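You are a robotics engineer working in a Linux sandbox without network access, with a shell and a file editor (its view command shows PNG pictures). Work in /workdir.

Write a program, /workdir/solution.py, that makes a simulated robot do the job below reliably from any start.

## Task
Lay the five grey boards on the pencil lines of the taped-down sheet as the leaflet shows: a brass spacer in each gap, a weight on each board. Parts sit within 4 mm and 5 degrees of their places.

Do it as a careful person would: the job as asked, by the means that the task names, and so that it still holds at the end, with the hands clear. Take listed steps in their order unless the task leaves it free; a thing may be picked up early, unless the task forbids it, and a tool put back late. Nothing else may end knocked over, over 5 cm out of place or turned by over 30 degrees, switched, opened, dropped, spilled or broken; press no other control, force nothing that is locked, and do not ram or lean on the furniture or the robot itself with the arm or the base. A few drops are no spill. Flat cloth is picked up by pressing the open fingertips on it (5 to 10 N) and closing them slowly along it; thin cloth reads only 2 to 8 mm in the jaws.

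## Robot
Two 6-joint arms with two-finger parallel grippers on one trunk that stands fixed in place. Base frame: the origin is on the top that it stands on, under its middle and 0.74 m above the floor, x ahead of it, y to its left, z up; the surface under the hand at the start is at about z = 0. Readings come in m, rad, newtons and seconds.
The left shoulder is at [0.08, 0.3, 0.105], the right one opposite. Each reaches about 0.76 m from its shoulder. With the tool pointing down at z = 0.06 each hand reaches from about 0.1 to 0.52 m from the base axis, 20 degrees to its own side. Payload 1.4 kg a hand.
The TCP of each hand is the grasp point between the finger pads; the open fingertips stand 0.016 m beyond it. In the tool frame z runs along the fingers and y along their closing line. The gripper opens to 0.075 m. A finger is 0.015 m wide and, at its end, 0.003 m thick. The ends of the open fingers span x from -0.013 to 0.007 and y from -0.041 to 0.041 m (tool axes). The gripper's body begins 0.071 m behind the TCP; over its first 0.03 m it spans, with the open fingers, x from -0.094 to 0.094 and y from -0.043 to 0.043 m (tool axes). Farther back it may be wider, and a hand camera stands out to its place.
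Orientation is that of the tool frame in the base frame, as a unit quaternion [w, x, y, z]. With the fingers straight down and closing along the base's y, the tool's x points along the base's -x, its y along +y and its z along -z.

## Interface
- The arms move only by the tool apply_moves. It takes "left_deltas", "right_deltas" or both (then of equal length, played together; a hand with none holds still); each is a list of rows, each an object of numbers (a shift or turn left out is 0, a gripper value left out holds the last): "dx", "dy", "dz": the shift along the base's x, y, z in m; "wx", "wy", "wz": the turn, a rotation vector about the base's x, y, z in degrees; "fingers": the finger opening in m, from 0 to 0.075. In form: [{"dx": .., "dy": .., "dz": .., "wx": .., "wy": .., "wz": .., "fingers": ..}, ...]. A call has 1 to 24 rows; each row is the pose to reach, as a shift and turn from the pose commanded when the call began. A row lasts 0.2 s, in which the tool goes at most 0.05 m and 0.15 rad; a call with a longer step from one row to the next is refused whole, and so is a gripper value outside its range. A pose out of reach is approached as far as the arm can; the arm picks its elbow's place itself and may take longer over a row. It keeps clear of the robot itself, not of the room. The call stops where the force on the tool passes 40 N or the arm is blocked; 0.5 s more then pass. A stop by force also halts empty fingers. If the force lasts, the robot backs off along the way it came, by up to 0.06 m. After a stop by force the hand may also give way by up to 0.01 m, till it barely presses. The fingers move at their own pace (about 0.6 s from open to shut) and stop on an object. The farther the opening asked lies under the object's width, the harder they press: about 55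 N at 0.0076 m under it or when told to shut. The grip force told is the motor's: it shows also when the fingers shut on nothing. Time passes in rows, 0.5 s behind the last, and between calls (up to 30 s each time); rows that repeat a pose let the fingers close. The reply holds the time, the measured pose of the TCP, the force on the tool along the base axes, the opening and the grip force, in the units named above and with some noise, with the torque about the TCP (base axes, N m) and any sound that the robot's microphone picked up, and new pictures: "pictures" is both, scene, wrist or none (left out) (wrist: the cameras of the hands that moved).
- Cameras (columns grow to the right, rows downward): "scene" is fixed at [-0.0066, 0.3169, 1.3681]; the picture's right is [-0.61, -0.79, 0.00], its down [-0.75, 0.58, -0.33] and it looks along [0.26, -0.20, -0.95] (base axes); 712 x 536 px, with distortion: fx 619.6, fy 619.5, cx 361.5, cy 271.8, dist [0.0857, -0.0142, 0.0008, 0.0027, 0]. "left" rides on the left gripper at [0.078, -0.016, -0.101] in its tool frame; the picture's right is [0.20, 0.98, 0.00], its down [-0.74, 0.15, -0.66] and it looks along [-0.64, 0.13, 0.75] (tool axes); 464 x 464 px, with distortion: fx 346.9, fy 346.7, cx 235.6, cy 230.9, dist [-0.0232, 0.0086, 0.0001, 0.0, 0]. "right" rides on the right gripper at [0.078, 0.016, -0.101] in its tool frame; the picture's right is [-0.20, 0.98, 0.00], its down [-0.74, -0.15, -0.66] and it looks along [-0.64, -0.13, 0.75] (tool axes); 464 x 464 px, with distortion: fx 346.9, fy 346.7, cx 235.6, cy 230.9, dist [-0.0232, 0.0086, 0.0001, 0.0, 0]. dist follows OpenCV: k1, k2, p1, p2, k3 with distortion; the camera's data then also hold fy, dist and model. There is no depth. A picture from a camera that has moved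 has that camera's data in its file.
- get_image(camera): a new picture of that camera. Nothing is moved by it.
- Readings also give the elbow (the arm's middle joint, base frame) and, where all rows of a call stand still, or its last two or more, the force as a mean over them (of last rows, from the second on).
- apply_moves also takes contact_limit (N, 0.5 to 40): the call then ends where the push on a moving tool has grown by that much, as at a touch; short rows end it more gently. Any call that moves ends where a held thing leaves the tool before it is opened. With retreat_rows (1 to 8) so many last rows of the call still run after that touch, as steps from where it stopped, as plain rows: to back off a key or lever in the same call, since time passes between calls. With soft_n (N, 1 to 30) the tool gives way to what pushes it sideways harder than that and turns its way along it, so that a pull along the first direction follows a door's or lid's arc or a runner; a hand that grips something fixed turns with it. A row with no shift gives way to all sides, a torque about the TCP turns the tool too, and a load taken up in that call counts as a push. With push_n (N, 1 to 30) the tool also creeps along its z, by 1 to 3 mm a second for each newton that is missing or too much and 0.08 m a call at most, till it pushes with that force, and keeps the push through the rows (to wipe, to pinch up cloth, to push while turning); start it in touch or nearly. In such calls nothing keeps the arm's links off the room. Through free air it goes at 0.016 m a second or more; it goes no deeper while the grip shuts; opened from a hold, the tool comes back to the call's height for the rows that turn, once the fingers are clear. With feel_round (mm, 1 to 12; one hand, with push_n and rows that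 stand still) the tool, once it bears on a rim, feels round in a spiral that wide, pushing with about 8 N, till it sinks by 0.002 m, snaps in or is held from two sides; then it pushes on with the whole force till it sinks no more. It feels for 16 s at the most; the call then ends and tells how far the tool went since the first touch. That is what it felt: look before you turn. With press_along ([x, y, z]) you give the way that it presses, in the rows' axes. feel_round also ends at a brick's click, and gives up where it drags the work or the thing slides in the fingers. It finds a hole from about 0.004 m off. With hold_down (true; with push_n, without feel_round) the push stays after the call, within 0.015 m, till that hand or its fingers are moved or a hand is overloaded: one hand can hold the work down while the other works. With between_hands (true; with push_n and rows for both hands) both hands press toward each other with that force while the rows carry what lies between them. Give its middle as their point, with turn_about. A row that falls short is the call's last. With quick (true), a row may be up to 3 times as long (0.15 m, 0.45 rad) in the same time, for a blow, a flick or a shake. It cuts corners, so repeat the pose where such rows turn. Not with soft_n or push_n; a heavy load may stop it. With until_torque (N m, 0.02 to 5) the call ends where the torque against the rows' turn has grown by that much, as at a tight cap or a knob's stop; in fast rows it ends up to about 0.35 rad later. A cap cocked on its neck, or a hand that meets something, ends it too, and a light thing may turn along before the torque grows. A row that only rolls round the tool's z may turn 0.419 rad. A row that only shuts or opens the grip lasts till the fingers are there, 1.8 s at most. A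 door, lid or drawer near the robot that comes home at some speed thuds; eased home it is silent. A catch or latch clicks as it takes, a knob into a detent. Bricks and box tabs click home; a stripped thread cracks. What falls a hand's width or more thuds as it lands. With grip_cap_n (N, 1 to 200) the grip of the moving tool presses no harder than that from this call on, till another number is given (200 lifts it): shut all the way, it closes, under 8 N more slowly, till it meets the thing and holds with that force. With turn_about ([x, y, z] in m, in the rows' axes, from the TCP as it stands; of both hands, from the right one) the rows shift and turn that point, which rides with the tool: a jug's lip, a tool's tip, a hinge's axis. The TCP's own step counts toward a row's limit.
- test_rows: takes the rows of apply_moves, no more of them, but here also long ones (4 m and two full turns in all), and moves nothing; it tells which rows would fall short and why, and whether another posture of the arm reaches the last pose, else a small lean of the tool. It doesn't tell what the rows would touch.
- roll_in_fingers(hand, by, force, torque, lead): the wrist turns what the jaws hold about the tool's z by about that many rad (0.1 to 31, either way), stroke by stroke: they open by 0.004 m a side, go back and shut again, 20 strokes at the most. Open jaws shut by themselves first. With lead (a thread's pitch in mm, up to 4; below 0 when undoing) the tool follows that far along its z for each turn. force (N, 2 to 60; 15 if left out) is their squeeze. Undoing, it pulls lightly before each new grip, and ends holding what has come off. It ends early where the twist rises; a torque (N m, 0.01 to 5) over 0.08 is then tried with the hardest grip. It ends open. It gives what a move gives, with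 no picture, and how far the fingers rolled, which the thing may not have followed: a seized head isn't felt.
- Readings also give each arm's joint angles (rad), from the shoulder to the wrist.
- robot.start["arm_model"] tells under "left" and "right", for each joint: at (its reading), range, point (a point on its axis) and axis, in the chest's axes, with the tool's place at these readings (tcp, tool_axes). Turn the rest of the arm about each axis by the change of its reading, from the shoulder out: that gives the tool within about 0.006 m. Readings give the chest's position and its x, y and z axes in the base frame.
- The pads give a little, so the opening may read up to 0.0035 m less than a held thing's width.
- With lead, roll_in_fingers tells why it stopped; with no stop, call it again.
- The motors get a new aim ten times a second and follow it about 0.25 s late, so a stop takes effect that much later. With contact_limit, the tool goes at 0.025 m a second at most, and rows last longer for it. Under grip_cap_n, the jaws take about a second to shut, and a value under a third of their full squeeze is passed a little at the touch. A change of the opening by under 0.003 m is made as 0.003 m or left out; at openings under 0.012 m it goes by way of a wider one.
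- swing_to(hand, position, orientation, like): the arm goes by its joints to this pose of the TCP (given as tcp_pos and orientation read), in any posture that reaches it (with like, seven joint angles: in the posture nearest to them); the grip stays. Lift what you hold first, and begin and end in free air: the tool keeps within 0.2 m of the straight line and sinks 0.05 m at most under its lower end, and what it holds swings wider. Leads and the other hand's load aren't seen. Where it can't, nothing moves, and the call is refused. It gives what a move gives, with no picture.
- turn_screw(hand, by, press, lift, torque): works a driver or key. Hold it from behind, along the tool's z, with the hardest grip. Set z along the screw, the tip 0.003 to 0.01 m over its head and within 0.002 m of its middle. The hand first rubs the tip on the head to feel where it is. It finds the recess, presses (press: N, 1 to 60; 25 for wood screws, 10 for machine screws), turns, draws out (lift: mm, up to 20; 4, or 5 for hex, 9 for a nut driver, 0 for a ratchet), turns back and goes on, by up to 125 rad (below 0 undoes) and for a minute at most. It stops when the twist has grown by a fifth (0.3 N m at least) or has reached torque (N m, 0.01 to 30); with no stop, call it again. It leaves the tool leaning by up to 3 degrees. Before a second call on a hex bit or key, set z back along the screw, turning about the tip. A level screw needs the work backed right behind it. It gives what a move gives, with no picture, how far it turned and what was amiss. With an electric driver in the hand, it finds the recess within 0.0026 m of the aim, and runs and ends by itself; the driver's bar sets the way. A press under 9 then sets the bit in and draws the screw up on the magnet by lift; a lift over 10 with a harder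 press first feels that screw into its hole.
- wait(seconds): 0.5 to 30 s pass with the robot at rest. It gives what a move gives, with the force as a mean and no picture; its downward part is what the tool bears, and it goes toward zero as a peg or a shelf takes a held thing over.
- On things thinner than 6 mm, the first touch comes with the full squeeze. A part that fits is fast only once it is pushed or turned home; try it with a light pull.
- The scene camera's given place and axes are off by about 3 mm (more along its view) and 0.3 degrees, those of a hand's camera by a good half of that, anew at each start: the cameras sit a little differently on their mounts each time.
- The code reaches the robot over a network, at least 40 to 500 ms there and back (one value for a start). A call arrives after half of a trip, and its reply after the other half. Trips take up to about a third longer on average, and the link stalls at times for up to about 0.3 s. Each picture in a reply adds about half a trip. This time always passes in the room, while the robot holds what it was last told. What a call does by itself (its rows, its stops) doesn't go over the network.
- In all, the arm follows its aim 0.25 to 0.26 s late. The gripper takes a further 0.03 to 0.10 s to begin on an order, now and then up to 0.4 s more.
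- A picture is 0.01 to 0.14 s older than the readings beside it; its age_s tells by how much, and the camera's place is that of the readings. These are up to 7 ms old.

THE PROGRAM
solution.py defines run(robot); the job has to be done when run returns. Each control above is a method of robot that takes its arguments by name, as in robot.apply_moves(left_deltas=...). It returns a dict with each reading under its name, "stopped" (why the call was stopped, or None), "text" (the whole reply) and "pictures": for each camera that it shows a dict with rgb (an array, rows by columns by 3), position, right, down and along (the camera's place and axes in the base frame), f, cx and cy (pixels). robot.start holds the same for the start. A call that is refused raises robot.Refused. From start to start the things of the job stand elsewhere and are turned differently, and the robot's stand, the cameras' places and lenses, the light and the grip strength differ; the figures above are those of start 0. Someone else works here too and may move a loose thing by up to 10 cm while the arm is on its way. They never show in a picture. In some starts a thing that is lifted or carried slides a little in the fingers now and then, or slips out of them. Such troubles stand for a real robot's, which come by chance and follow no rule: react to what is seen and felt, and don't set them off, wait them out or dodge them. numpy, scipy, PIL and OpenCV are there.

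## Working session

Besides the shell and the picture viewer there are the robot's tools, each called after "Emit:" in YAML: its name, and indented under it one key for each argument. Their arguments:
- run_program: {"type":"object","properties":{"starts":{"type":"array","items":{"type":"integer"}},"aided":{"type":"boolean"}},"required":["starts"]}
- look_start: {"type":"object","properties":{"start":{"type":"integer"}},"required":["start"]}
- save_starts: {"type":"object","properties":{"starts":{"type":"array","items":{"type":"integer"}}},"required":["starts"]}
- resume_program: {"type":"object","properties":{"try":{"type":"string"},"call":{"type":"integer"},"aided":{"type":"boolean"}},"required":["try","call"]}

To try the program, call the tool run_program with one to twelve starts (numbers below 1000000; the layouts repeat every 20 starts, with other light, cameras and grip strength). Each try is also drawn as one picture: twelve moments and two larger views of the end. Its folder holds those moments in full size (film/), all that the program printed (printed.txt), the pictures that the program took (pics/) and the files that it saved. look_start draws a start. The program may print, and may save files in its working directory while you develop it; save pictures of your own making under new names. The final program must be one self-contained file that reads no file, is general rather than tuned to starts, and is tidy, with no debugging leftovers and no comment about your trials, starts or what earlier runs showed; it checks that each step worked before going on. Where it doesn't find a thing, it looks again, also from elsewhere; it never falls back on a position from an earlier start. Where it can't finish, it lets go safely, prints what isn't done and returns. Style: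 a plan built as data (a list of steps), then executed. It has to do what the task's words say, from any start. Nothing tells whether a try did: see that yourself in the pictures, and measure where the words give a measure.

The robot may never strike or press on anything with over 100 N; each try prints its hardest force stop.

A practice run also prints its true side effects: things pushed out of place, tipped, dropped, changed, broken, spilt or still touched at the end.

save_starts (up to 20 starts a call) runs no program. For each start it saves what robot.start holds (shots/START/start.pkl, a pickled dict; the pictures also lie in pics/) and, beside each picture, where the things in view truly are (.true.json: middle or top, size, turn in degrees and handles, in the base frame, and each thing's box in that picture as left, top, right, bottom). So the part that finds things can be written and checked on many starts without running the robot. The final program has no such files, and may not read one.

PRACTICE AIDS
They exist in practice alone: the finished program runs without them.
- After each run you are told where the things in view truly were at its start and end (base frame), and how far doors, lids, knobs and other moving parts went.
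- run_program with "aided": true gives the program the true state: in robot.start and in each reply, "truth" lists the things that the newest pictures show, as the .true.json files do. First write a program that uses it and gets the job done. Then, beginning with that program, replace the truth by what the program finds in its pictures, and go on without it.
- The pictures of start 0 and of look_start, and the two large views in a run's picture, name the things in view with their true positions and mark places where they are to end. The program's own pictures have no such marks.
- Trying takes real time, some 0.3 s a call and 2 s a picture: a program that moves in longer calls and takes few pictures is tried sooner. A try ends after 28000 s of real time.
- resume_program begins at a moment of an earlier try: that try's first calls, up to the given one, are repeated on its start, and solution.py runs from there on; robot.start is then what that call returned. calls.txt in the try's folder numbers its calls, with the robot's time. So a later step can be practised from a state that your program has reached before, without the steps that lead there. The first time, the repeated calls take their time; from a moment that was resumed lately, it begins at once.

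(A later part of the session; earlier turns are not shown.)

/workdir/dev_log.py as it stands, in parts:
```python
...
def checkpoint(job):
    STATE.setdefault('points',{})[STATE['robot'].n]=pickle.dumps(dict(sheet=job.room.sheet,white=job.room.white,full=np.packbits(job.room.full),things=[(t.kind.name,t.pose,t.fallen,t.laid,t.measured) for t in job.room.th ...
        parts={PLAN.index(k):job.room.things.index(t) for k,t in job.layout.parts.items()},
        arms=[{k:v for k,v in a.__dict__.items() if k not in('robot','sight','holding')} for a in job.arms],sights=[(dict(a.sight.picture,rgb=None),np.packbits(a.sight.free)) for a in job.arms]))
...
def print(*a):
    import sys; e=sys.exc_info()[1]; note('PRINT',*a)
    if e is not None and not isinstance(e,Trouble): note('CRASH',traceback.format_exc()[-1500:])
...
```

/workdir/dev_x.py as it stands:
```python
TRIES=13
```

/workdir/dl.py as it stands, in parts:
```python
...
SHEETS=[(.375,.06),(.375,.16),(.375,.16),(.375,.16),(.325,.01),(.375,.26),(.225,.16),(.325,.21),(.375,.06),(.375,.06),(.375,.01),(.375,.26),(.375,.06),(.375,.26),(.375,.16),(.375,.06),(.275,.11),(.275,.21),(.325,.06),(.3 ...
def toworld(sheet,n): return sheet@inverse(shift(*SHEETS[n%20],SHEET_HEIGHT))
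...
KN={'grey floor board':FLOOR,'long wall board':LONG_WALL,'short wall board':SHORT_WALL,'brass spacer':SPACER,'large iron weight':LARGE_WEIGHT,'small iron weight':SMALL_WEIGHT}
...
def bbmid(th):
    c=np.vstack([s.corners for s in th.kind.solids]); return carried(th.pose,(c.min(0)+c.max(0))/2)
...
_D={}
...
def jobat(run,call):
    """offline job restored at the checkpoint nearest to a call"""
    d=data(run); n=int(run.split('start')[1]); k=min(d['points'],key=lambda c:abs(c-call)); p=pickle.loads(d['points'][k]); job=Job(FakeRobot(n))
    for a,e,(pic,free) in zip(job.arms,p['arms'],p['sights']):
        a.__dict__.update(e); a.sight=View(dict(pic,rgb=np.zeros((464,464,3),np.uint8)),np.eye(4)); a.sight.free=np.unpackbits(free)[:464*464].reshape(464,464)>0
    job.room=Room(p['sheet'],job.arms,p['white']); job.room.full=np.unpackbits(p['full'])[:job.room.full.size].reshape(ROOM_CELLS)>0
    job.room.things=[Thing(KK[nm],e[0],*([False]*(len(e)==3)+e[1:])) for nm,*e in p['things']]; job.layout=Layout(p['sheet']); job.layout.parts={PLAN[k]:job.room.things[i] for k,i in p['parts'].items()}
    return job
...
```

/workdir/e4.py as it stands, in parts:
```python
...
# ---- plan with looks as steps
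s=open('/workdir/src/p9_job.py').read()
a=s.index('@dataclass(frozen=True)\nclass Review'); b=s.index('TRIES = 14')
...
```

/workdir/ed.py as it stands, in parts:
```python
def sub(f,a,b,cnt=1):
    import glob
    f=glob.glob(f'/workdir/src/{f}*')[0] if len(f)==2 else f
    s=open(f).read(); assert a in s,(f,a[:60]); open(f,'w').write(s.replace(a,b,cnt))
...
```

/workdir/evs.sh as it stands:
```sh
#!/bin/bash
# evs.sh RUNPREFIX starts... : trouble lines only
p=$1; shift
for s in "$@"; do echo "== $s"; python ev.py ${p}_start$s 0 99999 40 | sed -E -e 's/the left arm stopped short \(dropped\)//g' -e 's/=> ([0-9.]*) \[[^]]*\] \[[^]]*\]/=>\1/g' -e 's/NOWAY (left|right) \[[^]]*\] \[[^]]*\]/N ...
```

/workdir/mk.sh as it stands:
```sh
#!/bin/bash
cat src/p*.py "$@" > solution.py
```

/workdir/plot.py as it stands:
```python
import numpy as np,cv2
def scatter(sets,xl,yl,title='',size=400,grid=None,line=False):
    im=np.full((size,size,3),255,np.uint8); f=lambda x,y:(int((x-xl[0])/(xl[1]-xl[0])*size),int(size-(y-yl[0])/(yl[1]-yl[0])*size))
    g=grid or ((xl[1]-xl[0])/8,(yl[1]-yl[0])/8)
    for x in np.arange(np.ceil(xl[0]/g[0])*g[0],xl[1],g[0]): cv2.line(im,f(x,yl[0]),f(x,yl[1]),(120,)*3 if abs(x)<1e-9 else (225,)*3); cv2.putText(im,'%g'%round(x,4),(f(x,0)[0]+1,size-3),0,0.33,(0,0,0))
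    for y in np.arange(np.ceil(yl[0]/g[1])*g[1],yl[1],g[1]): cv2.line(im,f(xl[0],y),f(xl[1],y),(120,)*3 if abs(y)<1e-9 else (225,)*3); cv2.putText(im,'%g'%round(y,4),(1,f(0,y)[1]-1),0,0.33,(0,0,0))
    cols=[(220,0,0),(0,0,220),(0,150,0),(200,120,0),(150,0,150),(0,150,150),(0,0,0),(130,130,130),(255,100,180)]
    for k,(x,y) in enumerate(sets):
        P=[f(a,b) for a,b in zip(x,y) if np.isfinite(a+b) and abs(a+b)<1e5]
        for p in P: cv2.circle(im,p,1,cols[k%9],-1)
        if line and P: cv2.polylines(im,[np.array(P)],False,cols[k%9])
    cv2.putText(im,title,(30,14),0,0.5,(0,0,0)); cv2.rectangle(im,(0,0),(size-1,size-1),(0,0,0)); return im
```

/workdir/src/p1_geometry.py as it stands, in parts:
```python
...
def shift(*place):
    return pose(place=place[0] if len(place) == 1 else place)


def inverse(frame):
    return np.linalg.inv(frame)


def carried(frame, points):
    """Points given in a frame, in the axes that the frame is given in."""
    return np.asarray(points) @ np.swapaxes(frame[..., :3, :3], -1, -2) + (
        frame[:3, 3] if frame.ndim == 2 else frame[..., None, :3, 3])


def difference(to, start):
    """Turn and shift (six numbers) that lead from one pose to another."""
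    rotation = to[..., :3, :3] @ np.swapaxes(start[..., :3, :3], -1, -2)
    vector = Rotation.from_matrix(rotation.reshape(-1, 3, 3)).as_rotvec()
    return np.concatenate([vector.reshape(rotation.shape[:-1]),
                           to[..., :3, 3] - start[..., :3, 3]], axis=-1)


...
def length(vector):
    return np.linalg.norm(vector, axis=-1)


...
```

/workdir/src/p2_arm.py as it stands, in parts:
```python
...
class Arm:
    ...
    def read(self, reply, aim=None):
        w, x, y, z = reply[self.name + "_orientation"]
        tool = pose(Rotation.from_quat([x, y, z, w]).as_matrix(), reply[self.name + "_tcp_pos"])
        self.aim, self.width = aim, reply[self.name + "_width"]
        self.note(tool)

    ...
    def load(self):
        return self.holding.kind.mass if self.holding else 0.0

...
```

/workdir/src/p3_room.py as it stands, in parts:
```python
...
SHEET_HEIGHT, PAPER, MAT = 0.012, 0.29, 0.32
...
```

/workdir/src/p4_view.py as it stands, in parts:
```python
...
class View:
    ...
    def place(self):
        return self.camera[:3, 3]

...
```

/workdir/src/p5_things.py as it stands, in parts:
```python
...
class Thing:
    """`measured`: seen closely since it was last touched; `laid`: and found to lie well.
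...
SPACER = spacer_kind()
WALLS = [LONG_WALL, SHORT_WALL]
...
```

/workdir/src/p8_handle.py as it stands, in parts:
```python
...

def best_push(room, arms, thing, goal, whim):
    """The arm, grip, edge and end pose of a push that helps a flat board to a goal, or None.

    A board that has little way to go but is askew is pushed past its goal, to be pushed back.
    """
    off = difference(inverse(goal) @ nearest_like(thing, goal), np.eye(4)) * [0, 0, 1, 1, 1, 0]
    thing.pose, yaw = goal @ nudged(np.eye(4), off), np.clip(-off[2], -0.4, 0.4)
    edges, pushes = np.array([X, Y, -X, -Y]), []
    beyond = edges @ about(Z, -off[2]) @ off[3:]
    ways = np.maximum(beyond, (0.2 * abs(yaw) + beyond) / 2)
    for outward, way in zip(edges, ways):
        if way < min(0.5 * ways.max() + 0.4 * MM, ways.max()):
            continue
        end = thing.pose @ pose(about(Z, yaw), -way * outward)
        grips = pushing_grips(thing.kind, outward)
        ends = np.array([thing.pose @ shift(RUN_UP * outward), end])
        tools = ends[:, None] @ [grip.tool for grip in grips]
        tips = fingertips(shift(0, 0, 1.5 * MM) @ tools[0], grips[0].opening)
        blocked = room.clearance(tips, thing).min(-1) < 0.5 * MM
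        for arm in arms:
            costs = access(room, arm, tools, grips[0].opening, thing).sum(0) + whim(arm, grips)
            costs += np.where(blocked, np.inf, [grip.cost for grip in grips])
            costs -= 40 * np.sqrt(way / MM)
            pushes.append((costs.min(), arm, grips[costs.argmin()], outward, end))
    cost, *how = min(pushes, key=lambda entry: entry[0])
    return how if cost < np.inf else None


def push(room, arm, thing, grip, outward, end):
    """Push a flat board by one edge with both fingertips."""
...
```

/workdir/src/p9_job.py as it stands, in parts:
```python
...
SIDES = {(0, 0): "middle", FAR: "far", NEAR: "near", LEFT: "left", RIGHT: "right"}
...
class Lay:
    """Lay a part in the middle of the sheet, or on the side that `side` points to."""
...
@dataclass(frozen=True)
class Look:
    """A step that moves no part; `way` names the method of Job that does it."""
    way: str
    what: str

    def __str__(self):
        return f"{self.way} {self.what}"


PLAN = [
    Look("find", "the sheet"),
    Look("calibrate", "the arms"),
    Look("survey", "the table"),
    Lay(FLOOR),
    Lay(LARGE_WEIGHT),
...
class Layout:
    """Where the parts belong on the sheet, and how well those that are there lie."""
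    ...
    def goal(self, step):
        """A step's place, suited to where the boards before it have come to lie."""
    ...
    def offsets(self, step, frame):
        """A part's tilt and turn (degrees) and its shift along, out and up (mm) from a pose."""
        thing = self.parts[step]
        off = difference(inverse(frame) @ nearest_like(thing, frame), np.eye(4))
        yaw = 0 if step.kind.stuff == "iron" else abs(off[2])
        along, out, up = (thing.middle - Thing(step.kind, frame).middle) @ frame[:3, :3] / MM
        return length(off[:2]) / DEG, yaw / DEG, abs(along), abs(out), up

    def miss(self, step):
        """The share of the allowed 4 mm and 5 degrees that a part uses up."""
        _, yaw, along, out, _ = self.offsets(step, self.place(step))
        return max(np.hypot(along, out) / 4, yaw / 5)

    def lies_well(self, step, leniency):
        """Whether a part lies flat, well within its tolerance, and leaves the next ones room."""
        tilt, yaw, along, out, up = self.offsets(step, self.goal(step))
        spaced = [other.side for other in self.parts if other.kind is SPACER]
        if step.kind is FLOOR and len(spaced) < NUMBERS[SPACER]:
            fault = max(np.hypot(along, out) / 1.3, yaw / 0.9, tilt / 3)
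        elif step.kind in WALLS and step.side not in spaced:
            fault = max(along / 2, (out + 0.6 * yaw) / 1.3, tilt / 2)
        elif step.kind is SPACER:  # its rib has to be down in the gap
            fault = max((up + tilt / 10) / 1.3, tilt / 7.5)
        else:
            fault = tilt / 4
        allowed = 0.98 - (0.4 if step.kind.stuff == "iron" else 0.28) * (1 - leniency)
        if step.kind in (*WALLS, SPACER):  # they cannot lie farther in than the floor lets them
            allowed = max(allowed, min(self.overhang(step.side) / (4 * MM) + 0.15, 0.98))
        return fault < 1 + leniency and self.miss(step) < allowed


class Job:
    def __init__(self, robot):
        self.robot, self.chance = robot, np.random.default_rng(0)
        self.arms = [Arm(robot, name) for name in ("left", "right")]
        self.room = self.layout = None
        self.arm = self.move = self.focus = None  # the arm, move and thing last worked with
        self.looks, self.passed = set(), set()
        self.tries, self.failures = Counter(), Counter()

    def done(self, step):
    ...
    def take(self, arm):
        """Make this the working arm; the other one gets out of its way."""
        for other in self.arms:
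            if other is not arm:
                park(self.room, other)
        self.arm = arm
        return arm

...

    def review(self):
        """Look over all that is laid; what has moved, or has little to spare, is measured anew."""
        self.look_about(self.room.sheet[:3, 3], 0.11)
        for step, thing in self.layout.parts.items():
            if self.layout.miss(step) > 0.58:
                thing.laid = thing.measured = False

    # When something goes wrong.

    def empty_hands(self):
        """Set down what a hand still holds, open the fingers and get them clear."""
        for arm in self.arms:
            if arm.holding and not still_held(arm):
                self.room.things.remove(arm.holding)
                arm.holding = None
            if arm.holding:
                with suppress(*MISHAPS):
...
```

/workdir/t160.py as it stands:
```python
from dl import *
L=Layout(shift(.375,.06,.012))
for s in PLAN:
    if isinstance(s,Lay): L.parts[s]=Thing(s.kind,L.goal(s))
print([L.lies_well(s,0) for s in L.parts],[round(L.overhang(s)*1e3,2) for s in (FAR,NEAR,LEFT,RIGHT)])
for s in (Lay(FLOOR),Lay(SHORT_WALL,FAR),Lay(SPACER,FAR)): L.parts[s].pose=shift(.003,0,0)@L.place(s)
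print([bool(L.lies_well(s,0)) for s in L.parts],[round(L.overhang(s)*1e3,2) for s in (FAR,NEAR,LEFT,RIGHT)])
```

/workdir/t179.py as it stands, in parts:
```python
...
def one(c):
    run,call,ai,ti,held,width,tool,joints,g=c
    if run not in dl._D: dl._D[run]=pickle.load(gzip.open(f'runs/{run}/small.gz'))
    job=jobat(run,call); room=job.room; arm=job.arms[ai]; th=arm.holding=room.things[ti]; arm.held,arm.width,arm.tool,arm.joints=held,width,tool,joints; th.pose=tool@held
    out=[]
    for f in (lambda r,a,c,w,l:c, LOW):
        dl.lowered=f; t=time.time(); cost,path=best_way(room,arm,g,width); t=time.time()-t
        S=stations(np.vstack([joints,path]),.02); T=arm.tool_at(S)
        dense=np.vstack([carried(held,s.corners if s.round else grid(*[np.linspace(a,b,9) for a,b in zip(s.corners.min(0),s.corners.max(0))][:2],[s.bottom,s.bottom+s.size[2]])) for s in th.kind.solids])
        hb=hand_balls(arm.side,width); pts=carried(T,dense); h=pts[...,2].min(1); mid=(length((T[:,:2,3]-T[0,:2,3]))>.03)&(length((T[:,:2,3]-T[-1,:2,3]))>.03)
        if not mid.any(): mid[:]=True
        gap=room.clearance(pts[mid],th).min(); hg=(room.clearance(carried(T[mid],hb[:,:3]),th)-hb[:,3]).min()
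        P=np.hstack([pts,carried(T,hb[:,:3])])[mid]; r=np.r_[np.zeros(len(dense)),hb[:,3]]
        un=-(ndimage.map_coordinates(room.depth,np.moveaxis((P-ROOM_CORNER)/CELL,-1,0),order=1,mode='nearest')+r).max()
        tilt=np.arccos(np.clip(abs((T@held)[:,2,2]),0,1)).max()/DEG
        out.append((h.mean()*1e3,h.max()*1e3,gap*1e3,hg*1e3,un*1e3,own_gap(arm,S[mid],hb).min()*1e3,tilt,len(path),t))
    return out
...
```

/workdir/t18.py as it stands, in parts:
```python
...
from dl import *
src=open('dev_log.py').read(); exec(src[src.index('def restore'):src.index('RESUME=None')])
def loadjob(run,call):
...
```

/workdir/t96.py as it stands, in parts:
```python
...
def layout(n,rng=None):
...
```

```bash
cd /workdir; OMP_NUM_THREADS=1 python t74.py 049; W=130 ./evs.sh 049 271 272 273 274 275 278 279 286 | grep -v REVIEW; tail -qn1 runs/049*/printed.txt | sort | uniq -c; python ev.py 049_start273 | sed 's/ p[0-9]*([^)]*)//g' | cut -c1-250
```

```text
                fbom    lwem    lwar    lwal    swaf    swan    sspf    sspl    sspr    sspn    swef    swel    swer    swen
049_start271 1.4/1.6 0.0/0.5 2.0/2.3 1.0/0.6 1.0/1.5 2.0/1.6 1.0/1.1 1.0/1.7 2.0/2.2 2.8/2.7 1.0/1.3 1.0/1.1 1.0/0.5 2.2/1.6
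049_start272 0.0/0.7 1.4/0.9 1.4/1.9 1.4/0.7 1.0/0.9 3.0/3.1 0.0/0.5 0.0/0.7 1.0/1.1 2.2/2.8 0.0/0.7 1.0/1.3 1.0/1.1 2.0/1.3
049_start273 1.0/0.7 2.2/1.7 2.0/1.8 0.0/0.5 2.2/2.3 4.0/2.9 2.0/2.6 1.0/0.7 2.0/1.9 3.2/2.6 1.0/1.2 0.0/0.5 2.2/2.4 0.0/0.6
049_start274 1.4/1.0 1.0/1.6 1.0/1.8 1.0/0.4 1.0/2.2 3.2/2.7 1.4/1.6 1.0/1.2 1.0/1.9 3.2/1.5 1.4/1.1 1.0/1.5 0.0/0.4 1.0/0.8
049_start275 1.0/0.8 1.4/0.8 2.2/2.3 2.8/2.3 1.4/1.9 2.0/1.6 1.4/1.5 1.4/1.1 1.0/1.9 1.4/1.3 1.0/0.8 1.0/0.9 1.0/1.2 1.0/0.9
049_start278 1.0/1.2 1.4/1.5 2.0/1.9 2.0/1.5 0.0/1.0 3.0/3.0 1.0/1.3 0.0/1.0 1.0/1.4 1.4/2.0 2.0/1.0 1.0/1.0 0.0/0.1 2.2/2.3
049_start279 1.0/0.9 1.0/0.8 1.4/1.5 1.0/0.6 2.0/2.3 1.0/0.6 1.4/1.5 1.0/0.6 2.0/2.1 0.0/0.8 1.0/0.6 1.4/1.5 1.0/0.8 2.0/2.1
049_start286 0.0/1.2 1.0/1.1 2.2/2.3 1.4/1.1 0.0/0.8 2.0/1.1 1.0/1.4 1.0/2.0 2.2/3.1 1.0/1.0 0.0/0.4 1.0/1.4 1.0/0.5 1.0/1.2
  mean along    -0.4     0.4    -0.0    -0.5    -0.2     0.4     0.3     0.1    -0.8     0.5     0.0     0.4    -0.1    -0.5
    sd along     0.7     1.0     0.7     0.7     0.4     0.7     0.7     0.6     0.7     1.0     0.5     0.5     1.1     0.9
    mean out    -0.4    -0.1     1.6     0.9     1.0     2.3     0.6     0.0     0.9     1.5    -0.5    -0.4    -0.1     0.6
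      sd out     0.5     0.8     0.5     0.9     0.7     1.2     0.9     0.7     0.9     1.1     0.9     0.7     0.3     1.1
== 271
== 272
== 273
== 274
== 275
340 spR: Rc3t18w12 l110(.46,1mm,1°) !the spacer gone stock14
== 278
380 spF: Rc4t4w12 l116(.44,4mm,1°) !the spacer gone stock14
== 279
== 286
475 smweL: Lc3t30w18 l142(.43,1mm,3°) !the small weight gone stock14
 stock14
111 flboM: Rc10t30w2 l49(.93,1mm,1°) w2.0 put l51(.85,12mm,4°) => 3.03 [-1.7 12.0 0.2] [-0.2 -0.2 -4.1]
137 flboM: l53(.79,0mm,0°) pushL[010]t0 l55(.88,1mm,0°) => 0.40 [-1.5 -0.5 0.1] [-0.1 0.4 0.1]
152 flboM: l57(.94,1mm,0°) pushL[-100]t0 l59(.91,0mm,0°) => 0.17 [0.1 -0.7 0.2] [-0.1 0.2 -0.1]
167 laweM: Lc2t20w18 l61(.94,2mm,0°) w17.2 put l65(.89,2mm,4°) => 0.41 [1.5 -0.5 0.1] [-0.1 0.5 3.8]
190 lowaR: Lc116t20w50 l67(.75,1mm,0°) w49.3 put l71(.88,1mm,1°) => 0.46 [-0.8 -0.4 0.1] [-0.2 -0.5 -0.1]
212 lowaL: Lc90t20w50 l73(.94,3mm,0°) w49.5 put l77(.83,1mm,0°) => 0.12 [0.5 -0.8 -0.2] [-0.4 -0.2 0.1]
235 shwaF: Lc123t0w50 l79(.81,1mm,0°) w49.6 put l83(.87,2mm,0°) => 0.64 [-1.4 0.6 -0.1] [0.2 -0.4 0.0]
256 shwaN: Lc110t10w50 l85(.95,2mm,0°) w49.1 put l89(.91,1mm,0°) => 0.42 [0.7 0.1 0.1] [0.2 -0.0 0.0]
277 REVIEW stock14 flagged 7 l95(.88,0mm,1°) => 0.57 [-1.0 0.5 -0.2] [0.1 0.1 0.4]
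289 spF: Lc9t28w26 l97(.89,1mm,1°) w25.5 put l101(.87,1mm,2°) => 0.58 [-0.2 1.4 0.4] [1.4 -0.8 -0.1]
311 spL: Lc3t28w12 l103(.90,3mm,0°) w11.6 put l107(.89,0mm,1°) => 0.14 [0.3 -0.1 -0.2] [-0.2 0.6 0.6]
335 spR: Lc10t29w26 l109(.81,2mm,1°) w25.5 put l113(.91,1mm,5°) => 0.53 [-0.3 0.4 -0.4] [-5.2 0.1 0.1]
357 spN: Rc64t48w12 l115(.70,6mm,0°) w11.2 put l119(.84,3mm,6°) => 0.68 [1.1 2.4 -0.5] [6.0 -0.4 1.0]
384 REVIEW stock14 flagged 8 10 11 13 l125(.89,2mm,1°) => 0.77 [0.2 3.1 0.1] [0.0 -0.1 0.5] l127(.87,0mm,0°) => 0.62 [-0.2 1.6 0.2] [1.7 -1.0 -0.2] l129(.87,0mm,2°) => 0.16 [0.4 0.1 -0.3] [2.3 0.6 0.6] l131(.90,1mm,5°) => 0.74 [1.2 1.3 0.7] [0.8 -0.3
408 smweF: Lc2t30w18 l133(.91,2mm,1°) w16.8 put l137(.82,1mm,1°) => 0.29 [-0.2 -1.1 -0.2] [0.1 0.2 -0.5]
432 smweL: Lc2t10w18 l139(.74,2mm,2°) w16.8 put l143(.83,0mm,4°) => 0.12 [0.4 -0.2 -0.1] [-0.3 -0.0 -4.0]
454 smweR: Rc3t38w18 l145(.93,1mm,2°) w16.8 put l149(.76,2mm,6°) => 0.58 [-2.1 -0.8 -0.0] [0.7 -0.1 3.7]
481 smweN: Rc18t45w18 l151(.91,1mm,3°) w16.8 put l155(.71,3mm,5°) => 0.68 [1.8 -2.0 0.0] [0.3 -0.2 4.8]
508 smweN: Lc2t10w18 l157(.80,1mm,4°) w16.8 put l161(.69,0mm,5°) => 0.14 [0.0 -0.5 0.0] [0.1 -0.2 -4.9]
530 REVIEW stock14 flagged 8 10 11 12 13 l166(.85,0mm,1°) => 0.72 [0.5 2.8 -0.2] [-0.4 -0.1 0.5] l168(.86,0mm,1°) => 0.66 [-0.3 1.6 -0.1] [0.5 -1.0 -0.3] l170(.89,0mm,1°) => 0.15 [0.2 -0.1 -0.2] [1.1 0.2 0.2] l172(.89,1mm,5°) => 0.46 [-0.4 0.5 0.2] [
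```

```bash
cd /workdir && cat > t185.py <<'EOF'
from dl import *
import os,dl,gzip
runs=[r for r in sorted(os.listdir('runs')) if r[:3] in sys.argv[1:] and os.path.exists(f'runs/{r}/small.gz')]
steps=[s for s in PLAN if isinstance(s,Lay)]; A=[]
for run in runs:
    d=pickle.load(gzip.open(f'runs/{run}/small.gz')); n=int(run.split('start')[1]); L=Layout(shift(*SHEETS[n%20],SHEET_HEIGHT)); W=toworld(d['sheet'],n)
    if sum(l for _,_,l in d['things'])<13: continue
    for s in steps:
        want=bbmid(Thing(s.kind,L.place(s))); t=None
        for e in d['views'][::-1]:
            c=[t for t in e['truth'] or [] if KN.get(t['name']) is s.kind and length(np.array(t['centre'])-want)<.012]
            if c: t=c[0]; break
        if t is None: continue
        m=min((carried(inverse(W),bbmid(Thing(s.kind,p))) for nm,p,l in d['things'] if nm==s.kind.name),key=lambda m:length(m-want))
        e=(np.array(t['centre'])-m)[:2]*1e3
        if length(e)<2.5: A.append((steps.index(s),*e))
A=np.array(A); print(len(runs),' '*9,' '.join('%6s'%(s.kind.name[0]+s.kind.name.split()[-1][:2]+SIDES[s.side][0]) for s in steps))
for nm,f in(('true-meas x',lambda a:a[:,1].mean()),('sd',lambda a:a[:,1].std()),('true-meas y',lambda a:a[:,2].mean()),('sd',lambda a:a[:,2].std())): print('%12s'%nm,' '.join('%6.2f'%f(A[A[:,0]==i]) for i in range(14)))
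EOF
python t185.py 037 038 040 043 046 047 048 049; sed -n '/^# -* the sheet/,$p' src/p4_view.py | head -60
```

```text
64             fbom   lwem   lwar   lwal   swaf   swan   sspf   sspl   sspr   sspn   swef   swel   swer   swen
 true-meas x  -0.20  -0.11  -0.20  -0.19  -0.24  -0.15   0.15  -0.37  -0.22  -0.09  -0.24  -0.17  -0.20  -0.09
          sd   0.48   0.31   0.40   0.46   0.50   0.50   0.50   0.39   0.52   0.53   0.33   0.28   0.42   0.40
 true-meas y  -0.08  -0.13  -0.02   0.12   0.08  -0.06   0.02   0.02  -0.00   0.06  -0.06  -0.02   0.08   0.01
          sd   0.42   0.32   0.37   0.40   0.44   0.47   0.50   0.41   0.38   0.44   0.37   0.34   0.29   0.38
# ---------------------------------------------------------------- the sheet

FLOOR_SIZE, WALL_HEIGHT, GAP, BOARD = (0.13, 0.11), 0.05, 0.006, 0.0023
PENCIL = 0.5 * MM


def sheet_marks():
    """Points on the pencil lines and on the paper's rim, and the directions of their lines."""
    x, y = FLOOR_SIZE
    out = GAP + WALL_HEIGHT / 2
    outlines = [(0, 0, x, y)]
    outlines += [(0, sign * (y / 2 + out), x, WALL_HEIGHT) for sign in (-1, 1)]
    outlines += [(sign * (x / 2 + out), 0, WALL_HEIGHT, y) for sign in (-1, 1)]
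    lines = [edge_points(rectangle(a + PENCIL, b + PENCIL) + [u, v, 0], 0.003)
             for u, v, a, b in outlines]
    lines.append(edge_points(rectangle(PAPER, PAPER), 0.004, 0.12))
    return [np.vstack(column) for column in zip(*lines)]


LINE_POINTS, LINE_WAYS = sheet_marks()
ON_RIM = np.abs(LINE_POINTS).max(1) > PAPER / 2 - MM


def find_sheet(view):
    """The rough pose of the white sheet on its dark mat, or None."""
    step = 0.003
    xs, ys = np.arange(-0.1, 0.8, step), np.arange(-0.65, 0.65, step)
    pixels = view.project(grid(xs, ys, [SHEET_HEIGHT])).reshape(len(xs), len(ys), 2)
    seen = view.on(view.free, pixels).astype(np.float32)
    layers = np.dstack([sample(view.shade, pixels) * seen, seen])
    offsets = grid(*[np.arange(-76, 77) * step] * 2, [0])

    def under(band):
        """The mean shade under a band round each spot, and the share of the band that is seen."""
        sums = cv2.filter2D(layers, -1, (band / band.sum()).astype(np.float32),
                            borderType=cv2.BORDER_CONSTANT)
        return sums[..., 0] / np.maximum(sums[..., 1], 0.01), sums[..., 1]

    best = (0.55, None)
    for yaw in np.arange(-45, 45) * DEG:
        ring = np.abs(offsets @ about(Z, yaw)).max(1).reshape(153, 153)
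        paper, share = under(np.abs(ring - PAPER / 2 + 0.006) < 0.006)
        mat, _ = under((ring > PAPER / 2) & (ring < MAT / 2 - 0.003))
        score = (paper - mat) * np.sqrt(share.clip(0)) * (share > 0.35)
        i, j = np.unravel_index(score.argmax(), score.shape)
        if score[i, j] > best[0]:
            best = score[i, j], pose(about(Z, yaw), [xs[i], ys[j], SHEET_HEIGHT])
    return best[1]


def line_misses(view, sheet, reach):
    """For the pencil lines in a view: slopes, misses in pixels, and where a line was found."""
    points, offsets = carried(sheet, LINE_POINTS), np.arange(-reach - 3, reach + 3.1, 0.5)
    pixels, along, normals = across(view, points, LINE_WAYS @ sheet[:3, :3].T)
    scan = pixels[:, None] + offsets[:, None] * normals[:, None]
    profile = np.mean([sample(view.shade, scan + k * along[:, None]) for k in range(-2, 3)], 0)
    light = np.exp(2 * (profile[ON_RIM] - profile[ON_RIM].max(1, keepdims=True)))
    profile[ON_RIM] = -0.6 * np.gradient(light, axis=1)  # so the rim's step makes a dip, too
    free = ndimage.minimum_filter1d(view.on(view.free, scan), 13, axis=1)[:, 6:-6]
    sides = np.minimum(profile[:, :-12], profile[:, 12:])
```

```bash
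cd /workdir && python - <<'EOF'
from ed import *
import re
s=open('src/p9_job.py').read()
s=s.replace('class Look:\n    """A step that moves no part;','class Look:\n    """A step that lays no part;')
s=re.sub(r'\bLook(?=[(:)])','Chore',s).replace('self.looks','self.chores')
open('src/p9_job.py','w').write(s)
sub('p9','''    Chore("review", "the spacers"),
''','''    Chore("review", "the spacers"),
    Chore("close", "the gaps"),
''')
sub('p9','''        self.tries, self.failures = Counter(), Counter()
''','''        self.tries, self.failures, self.closings = Counter(), Counter(), Counter()
''')
sub('p9','''    # When something goes wrong.
''','''    def close(self):
        """Push the walls that lie far out up to their spacers; both are then measured anew."""
        parts = self.layout.parts
        for step in [step for step in parts if self.layout.gapes(step) and self.closings[step] < 2]:
            self.focus, spacer = parts[step], parts[Lay(SPACER, step.side)]
            if how := best_push(self.room, self.arms, parts[step], self.layout.goal(step)):
                self.closings[step] += 1
                spacer.laid = spacer.measured = False
                push(self.room, self.take(how[0]), parts[step], *how[1:])

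    # When something goes wrong.
''')
sub('p9','''    def lies_well(self, step, leniency):
''','''    def gapes(self, step):
        """Whether a part is a wall that would lie much better close up to its spacer."""
        out = self.offsets(step, self.goal(step))[3]
        return step.kind in WALLS and out > 1.2 and self.miss(step) > 0.48

    def lies_well(self, step, leniency):
''')
sub('p8','def best_push(room, arms, thing, goal, whim):','def best_push(room, arms, thing, goal, whim=lambda arm, grips: 0):')
for f in ('dev_log.py',):
    s=open(f).read().replace('job.looks','job.chores'); open(f,'w').write(s)
EOF
grep -n "Look\|looks" src/p9_job.py dev_*.py dl.py res.py | cut -c1-110; grep -n "PLAN\[" dl.py res.py t160.py | cut -c1-80; ./mk.sh dev_log.py dev_x.py; python -c "import solution"; awk 'length>100' src/*.py; cat res.py
```

```text
src/p9_job.py:283:        options = {arm: overlooks(self.room, arm, thing, lean) for arm in self.arms}
src/p9_job.py:312:        """Look over all that is laid; what has moved, or has little to spare, is measured a
dev_log.py:66:    STATE.setdefault('points',{})[STATE['robot'].n]=pickle.dumps(dict(sheet=job.room.sheet,white
dev_log.py:93:    job.room.things=[Thing(KK[n],e[0],*([False]*(len(e)==3)+e[1:])) for n,*e in d['things']]; jo
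dl.py:106:    job.room.things=[Thing(KK[nm],e[0],*([False]*(len(e)==3)+e[1:])) f
# res.py run:call ... -> dev_r.py
import sys,pickle,zlib,base64
R={}
for a in sys.argv[1:]:
    run,call=a.split(':'); call=int(call); import dl; d=dl.data(run)
    t=[float(l.split()[1]) for l in open(f'runs/{run}/calls.txt') if l.split() and l.split()[0]==str(call)][0]
    R[t]=(call,base64.b64encode(zlib.compress(d['points'][call])).decode()); print(run,call,t)
open('dev_r.py','w').write(f'\nRESUME={R!r}\n')
```

```bash
cd /workdir && sed -i "s/job.layout.parts={PLAN\[k\]:job.room.things\[i\]/job.layout.parts={PLAN[k+(k>=15 and run[:3]<='049')]:job.room.things[i]/" dl.py && cat > t186.py <<'EOF'
from dl import *
import dl,gzip
for n in (271,272,273,274,275,278,279,286):
    run=f'049_start{n}'; dl._D[run]=pickle.load(gzip.open(f'runs/{run}/small.gz'))
    call=next(int(l.split()[0]) for l in open(f'runs/{run}/events.txt') if 'ADVANCE small' in l); job=jobat(run,call); o=[]
    dl.push=lambda room,arm,th,grip,out,end:o.append((arm.name[0],out,(difference(end,th.pose)[3:5]*1e3).round(1)))
    g=[str(s)[4:] for s in job.layout.parts if job.layout.gapes(s)]; job.close(); print(n,g,*[' '.join(map(str,x)) for x in o])
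EOF
OMP_NUM_THREADS=1 python t186.py
```

```text
271 []
272 ['long wall (right)', 'short wall (near)'] l [0. 1. 0.] [-0.   1.5] l [0. 1. 0.] [2. 0.]
273 ['short wall (far)', 'short wall (near)'] l [0. 1. 0.] [-2. -0.] l [0. 1. 0.] [3.1 0. ]
274 ['short wall (far)', 'short wall (near)'] l [0. 1. 0.] [-2. -0.] l [0. 1. 0.] [ 2.3 -0. ]Traceback (most recent call last):
  File "/workdir/src/p2_arm.py", line 216, in send
    reply = self.robot.apply_moves(**{self.name + "_deltas": deltas}, **options)
            ^^^^^^^^^^^^^^^^^^^^^^
AttributeError: 'FakeRobot' object has no attribute 'apply_moves'

During handling of the above exception, another exception occurred:

Traceback (most recent call last):
  File "/workdir/t186.py", line 7, in <module>
    g=[str(s)[4:] for s in job.layout.parts if job.layout.gapes(s)]; job.close(); print(n,g,*[' '.join(map(str,x)) for x in o])
                                                                     ~~~~~~~~~^^
  File "/workdir/src/p9_job.py", line 326, in close
    push(self.room, self.take(how[0]), parts[step], *how[1:])
                    ~~~~~~~~~^^^^^^^^
  File "/workdir/src/p9_job.py", line 213, in take
    park(self.room, other)
    ~~~~^^^^^^^^^^^^^^^^^^
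  File "/workdir/src/p6_look.py", line 57, in park
    travel(room, arm, rest_posture(arm), WIDEST)
    ~~~~~~^^^^^^^^^^^^^^^^^^^^^^^^^^^^^^^^^^^^^^
  File "/workdir/src/p3_room.py", line 272, in travel
    arm.follow(path, fingers=fingers)
    ~~~~~~~~~~^^^^^^^^^^^^^^^^^^^^^^^
  File "/workdir/src/p2_arm.py", line 233, in follow
    self.send(path + leads + self.sag(path), **options)
    ~~~~~~~~~^^^^^^^^^^^^^^^^^^^^^^^^^^^^^^^^^^^^^^^^^^
  File "/workdir/src/p2_arm.py", line 217, in send
    except self.robot.Refused as refusal:
           ^^^^^^^^^^^^^^^^^^
AttributeError: 'FakeRobot' object has no attribute 'Refused'
```

```bash
cd /workdir && ./mk.sh dev_log.py dev_x.py && OMP_NUM_THREADS=1 python -c "import solution" && awk 'length>100' src/*.py; wc -l src/*.py; ls runs | tail -5; df -h . | tail -1
```

```text
   117 src/p1_geometry.py
   281 src/p2_arm.py
   281 src/p3_room.py
   311 src/p4_view.py
   421 src/p5_things.py
   216 src/p6_look.py
   249 src/p7_plan.py
   230 src/p8_handle.py
   369 src/p9_job.py
  2475 total
049_start274
049_start275
049_start278
049_start279
049_start286
/dev/vda        252G   16G   66G  19% /
```

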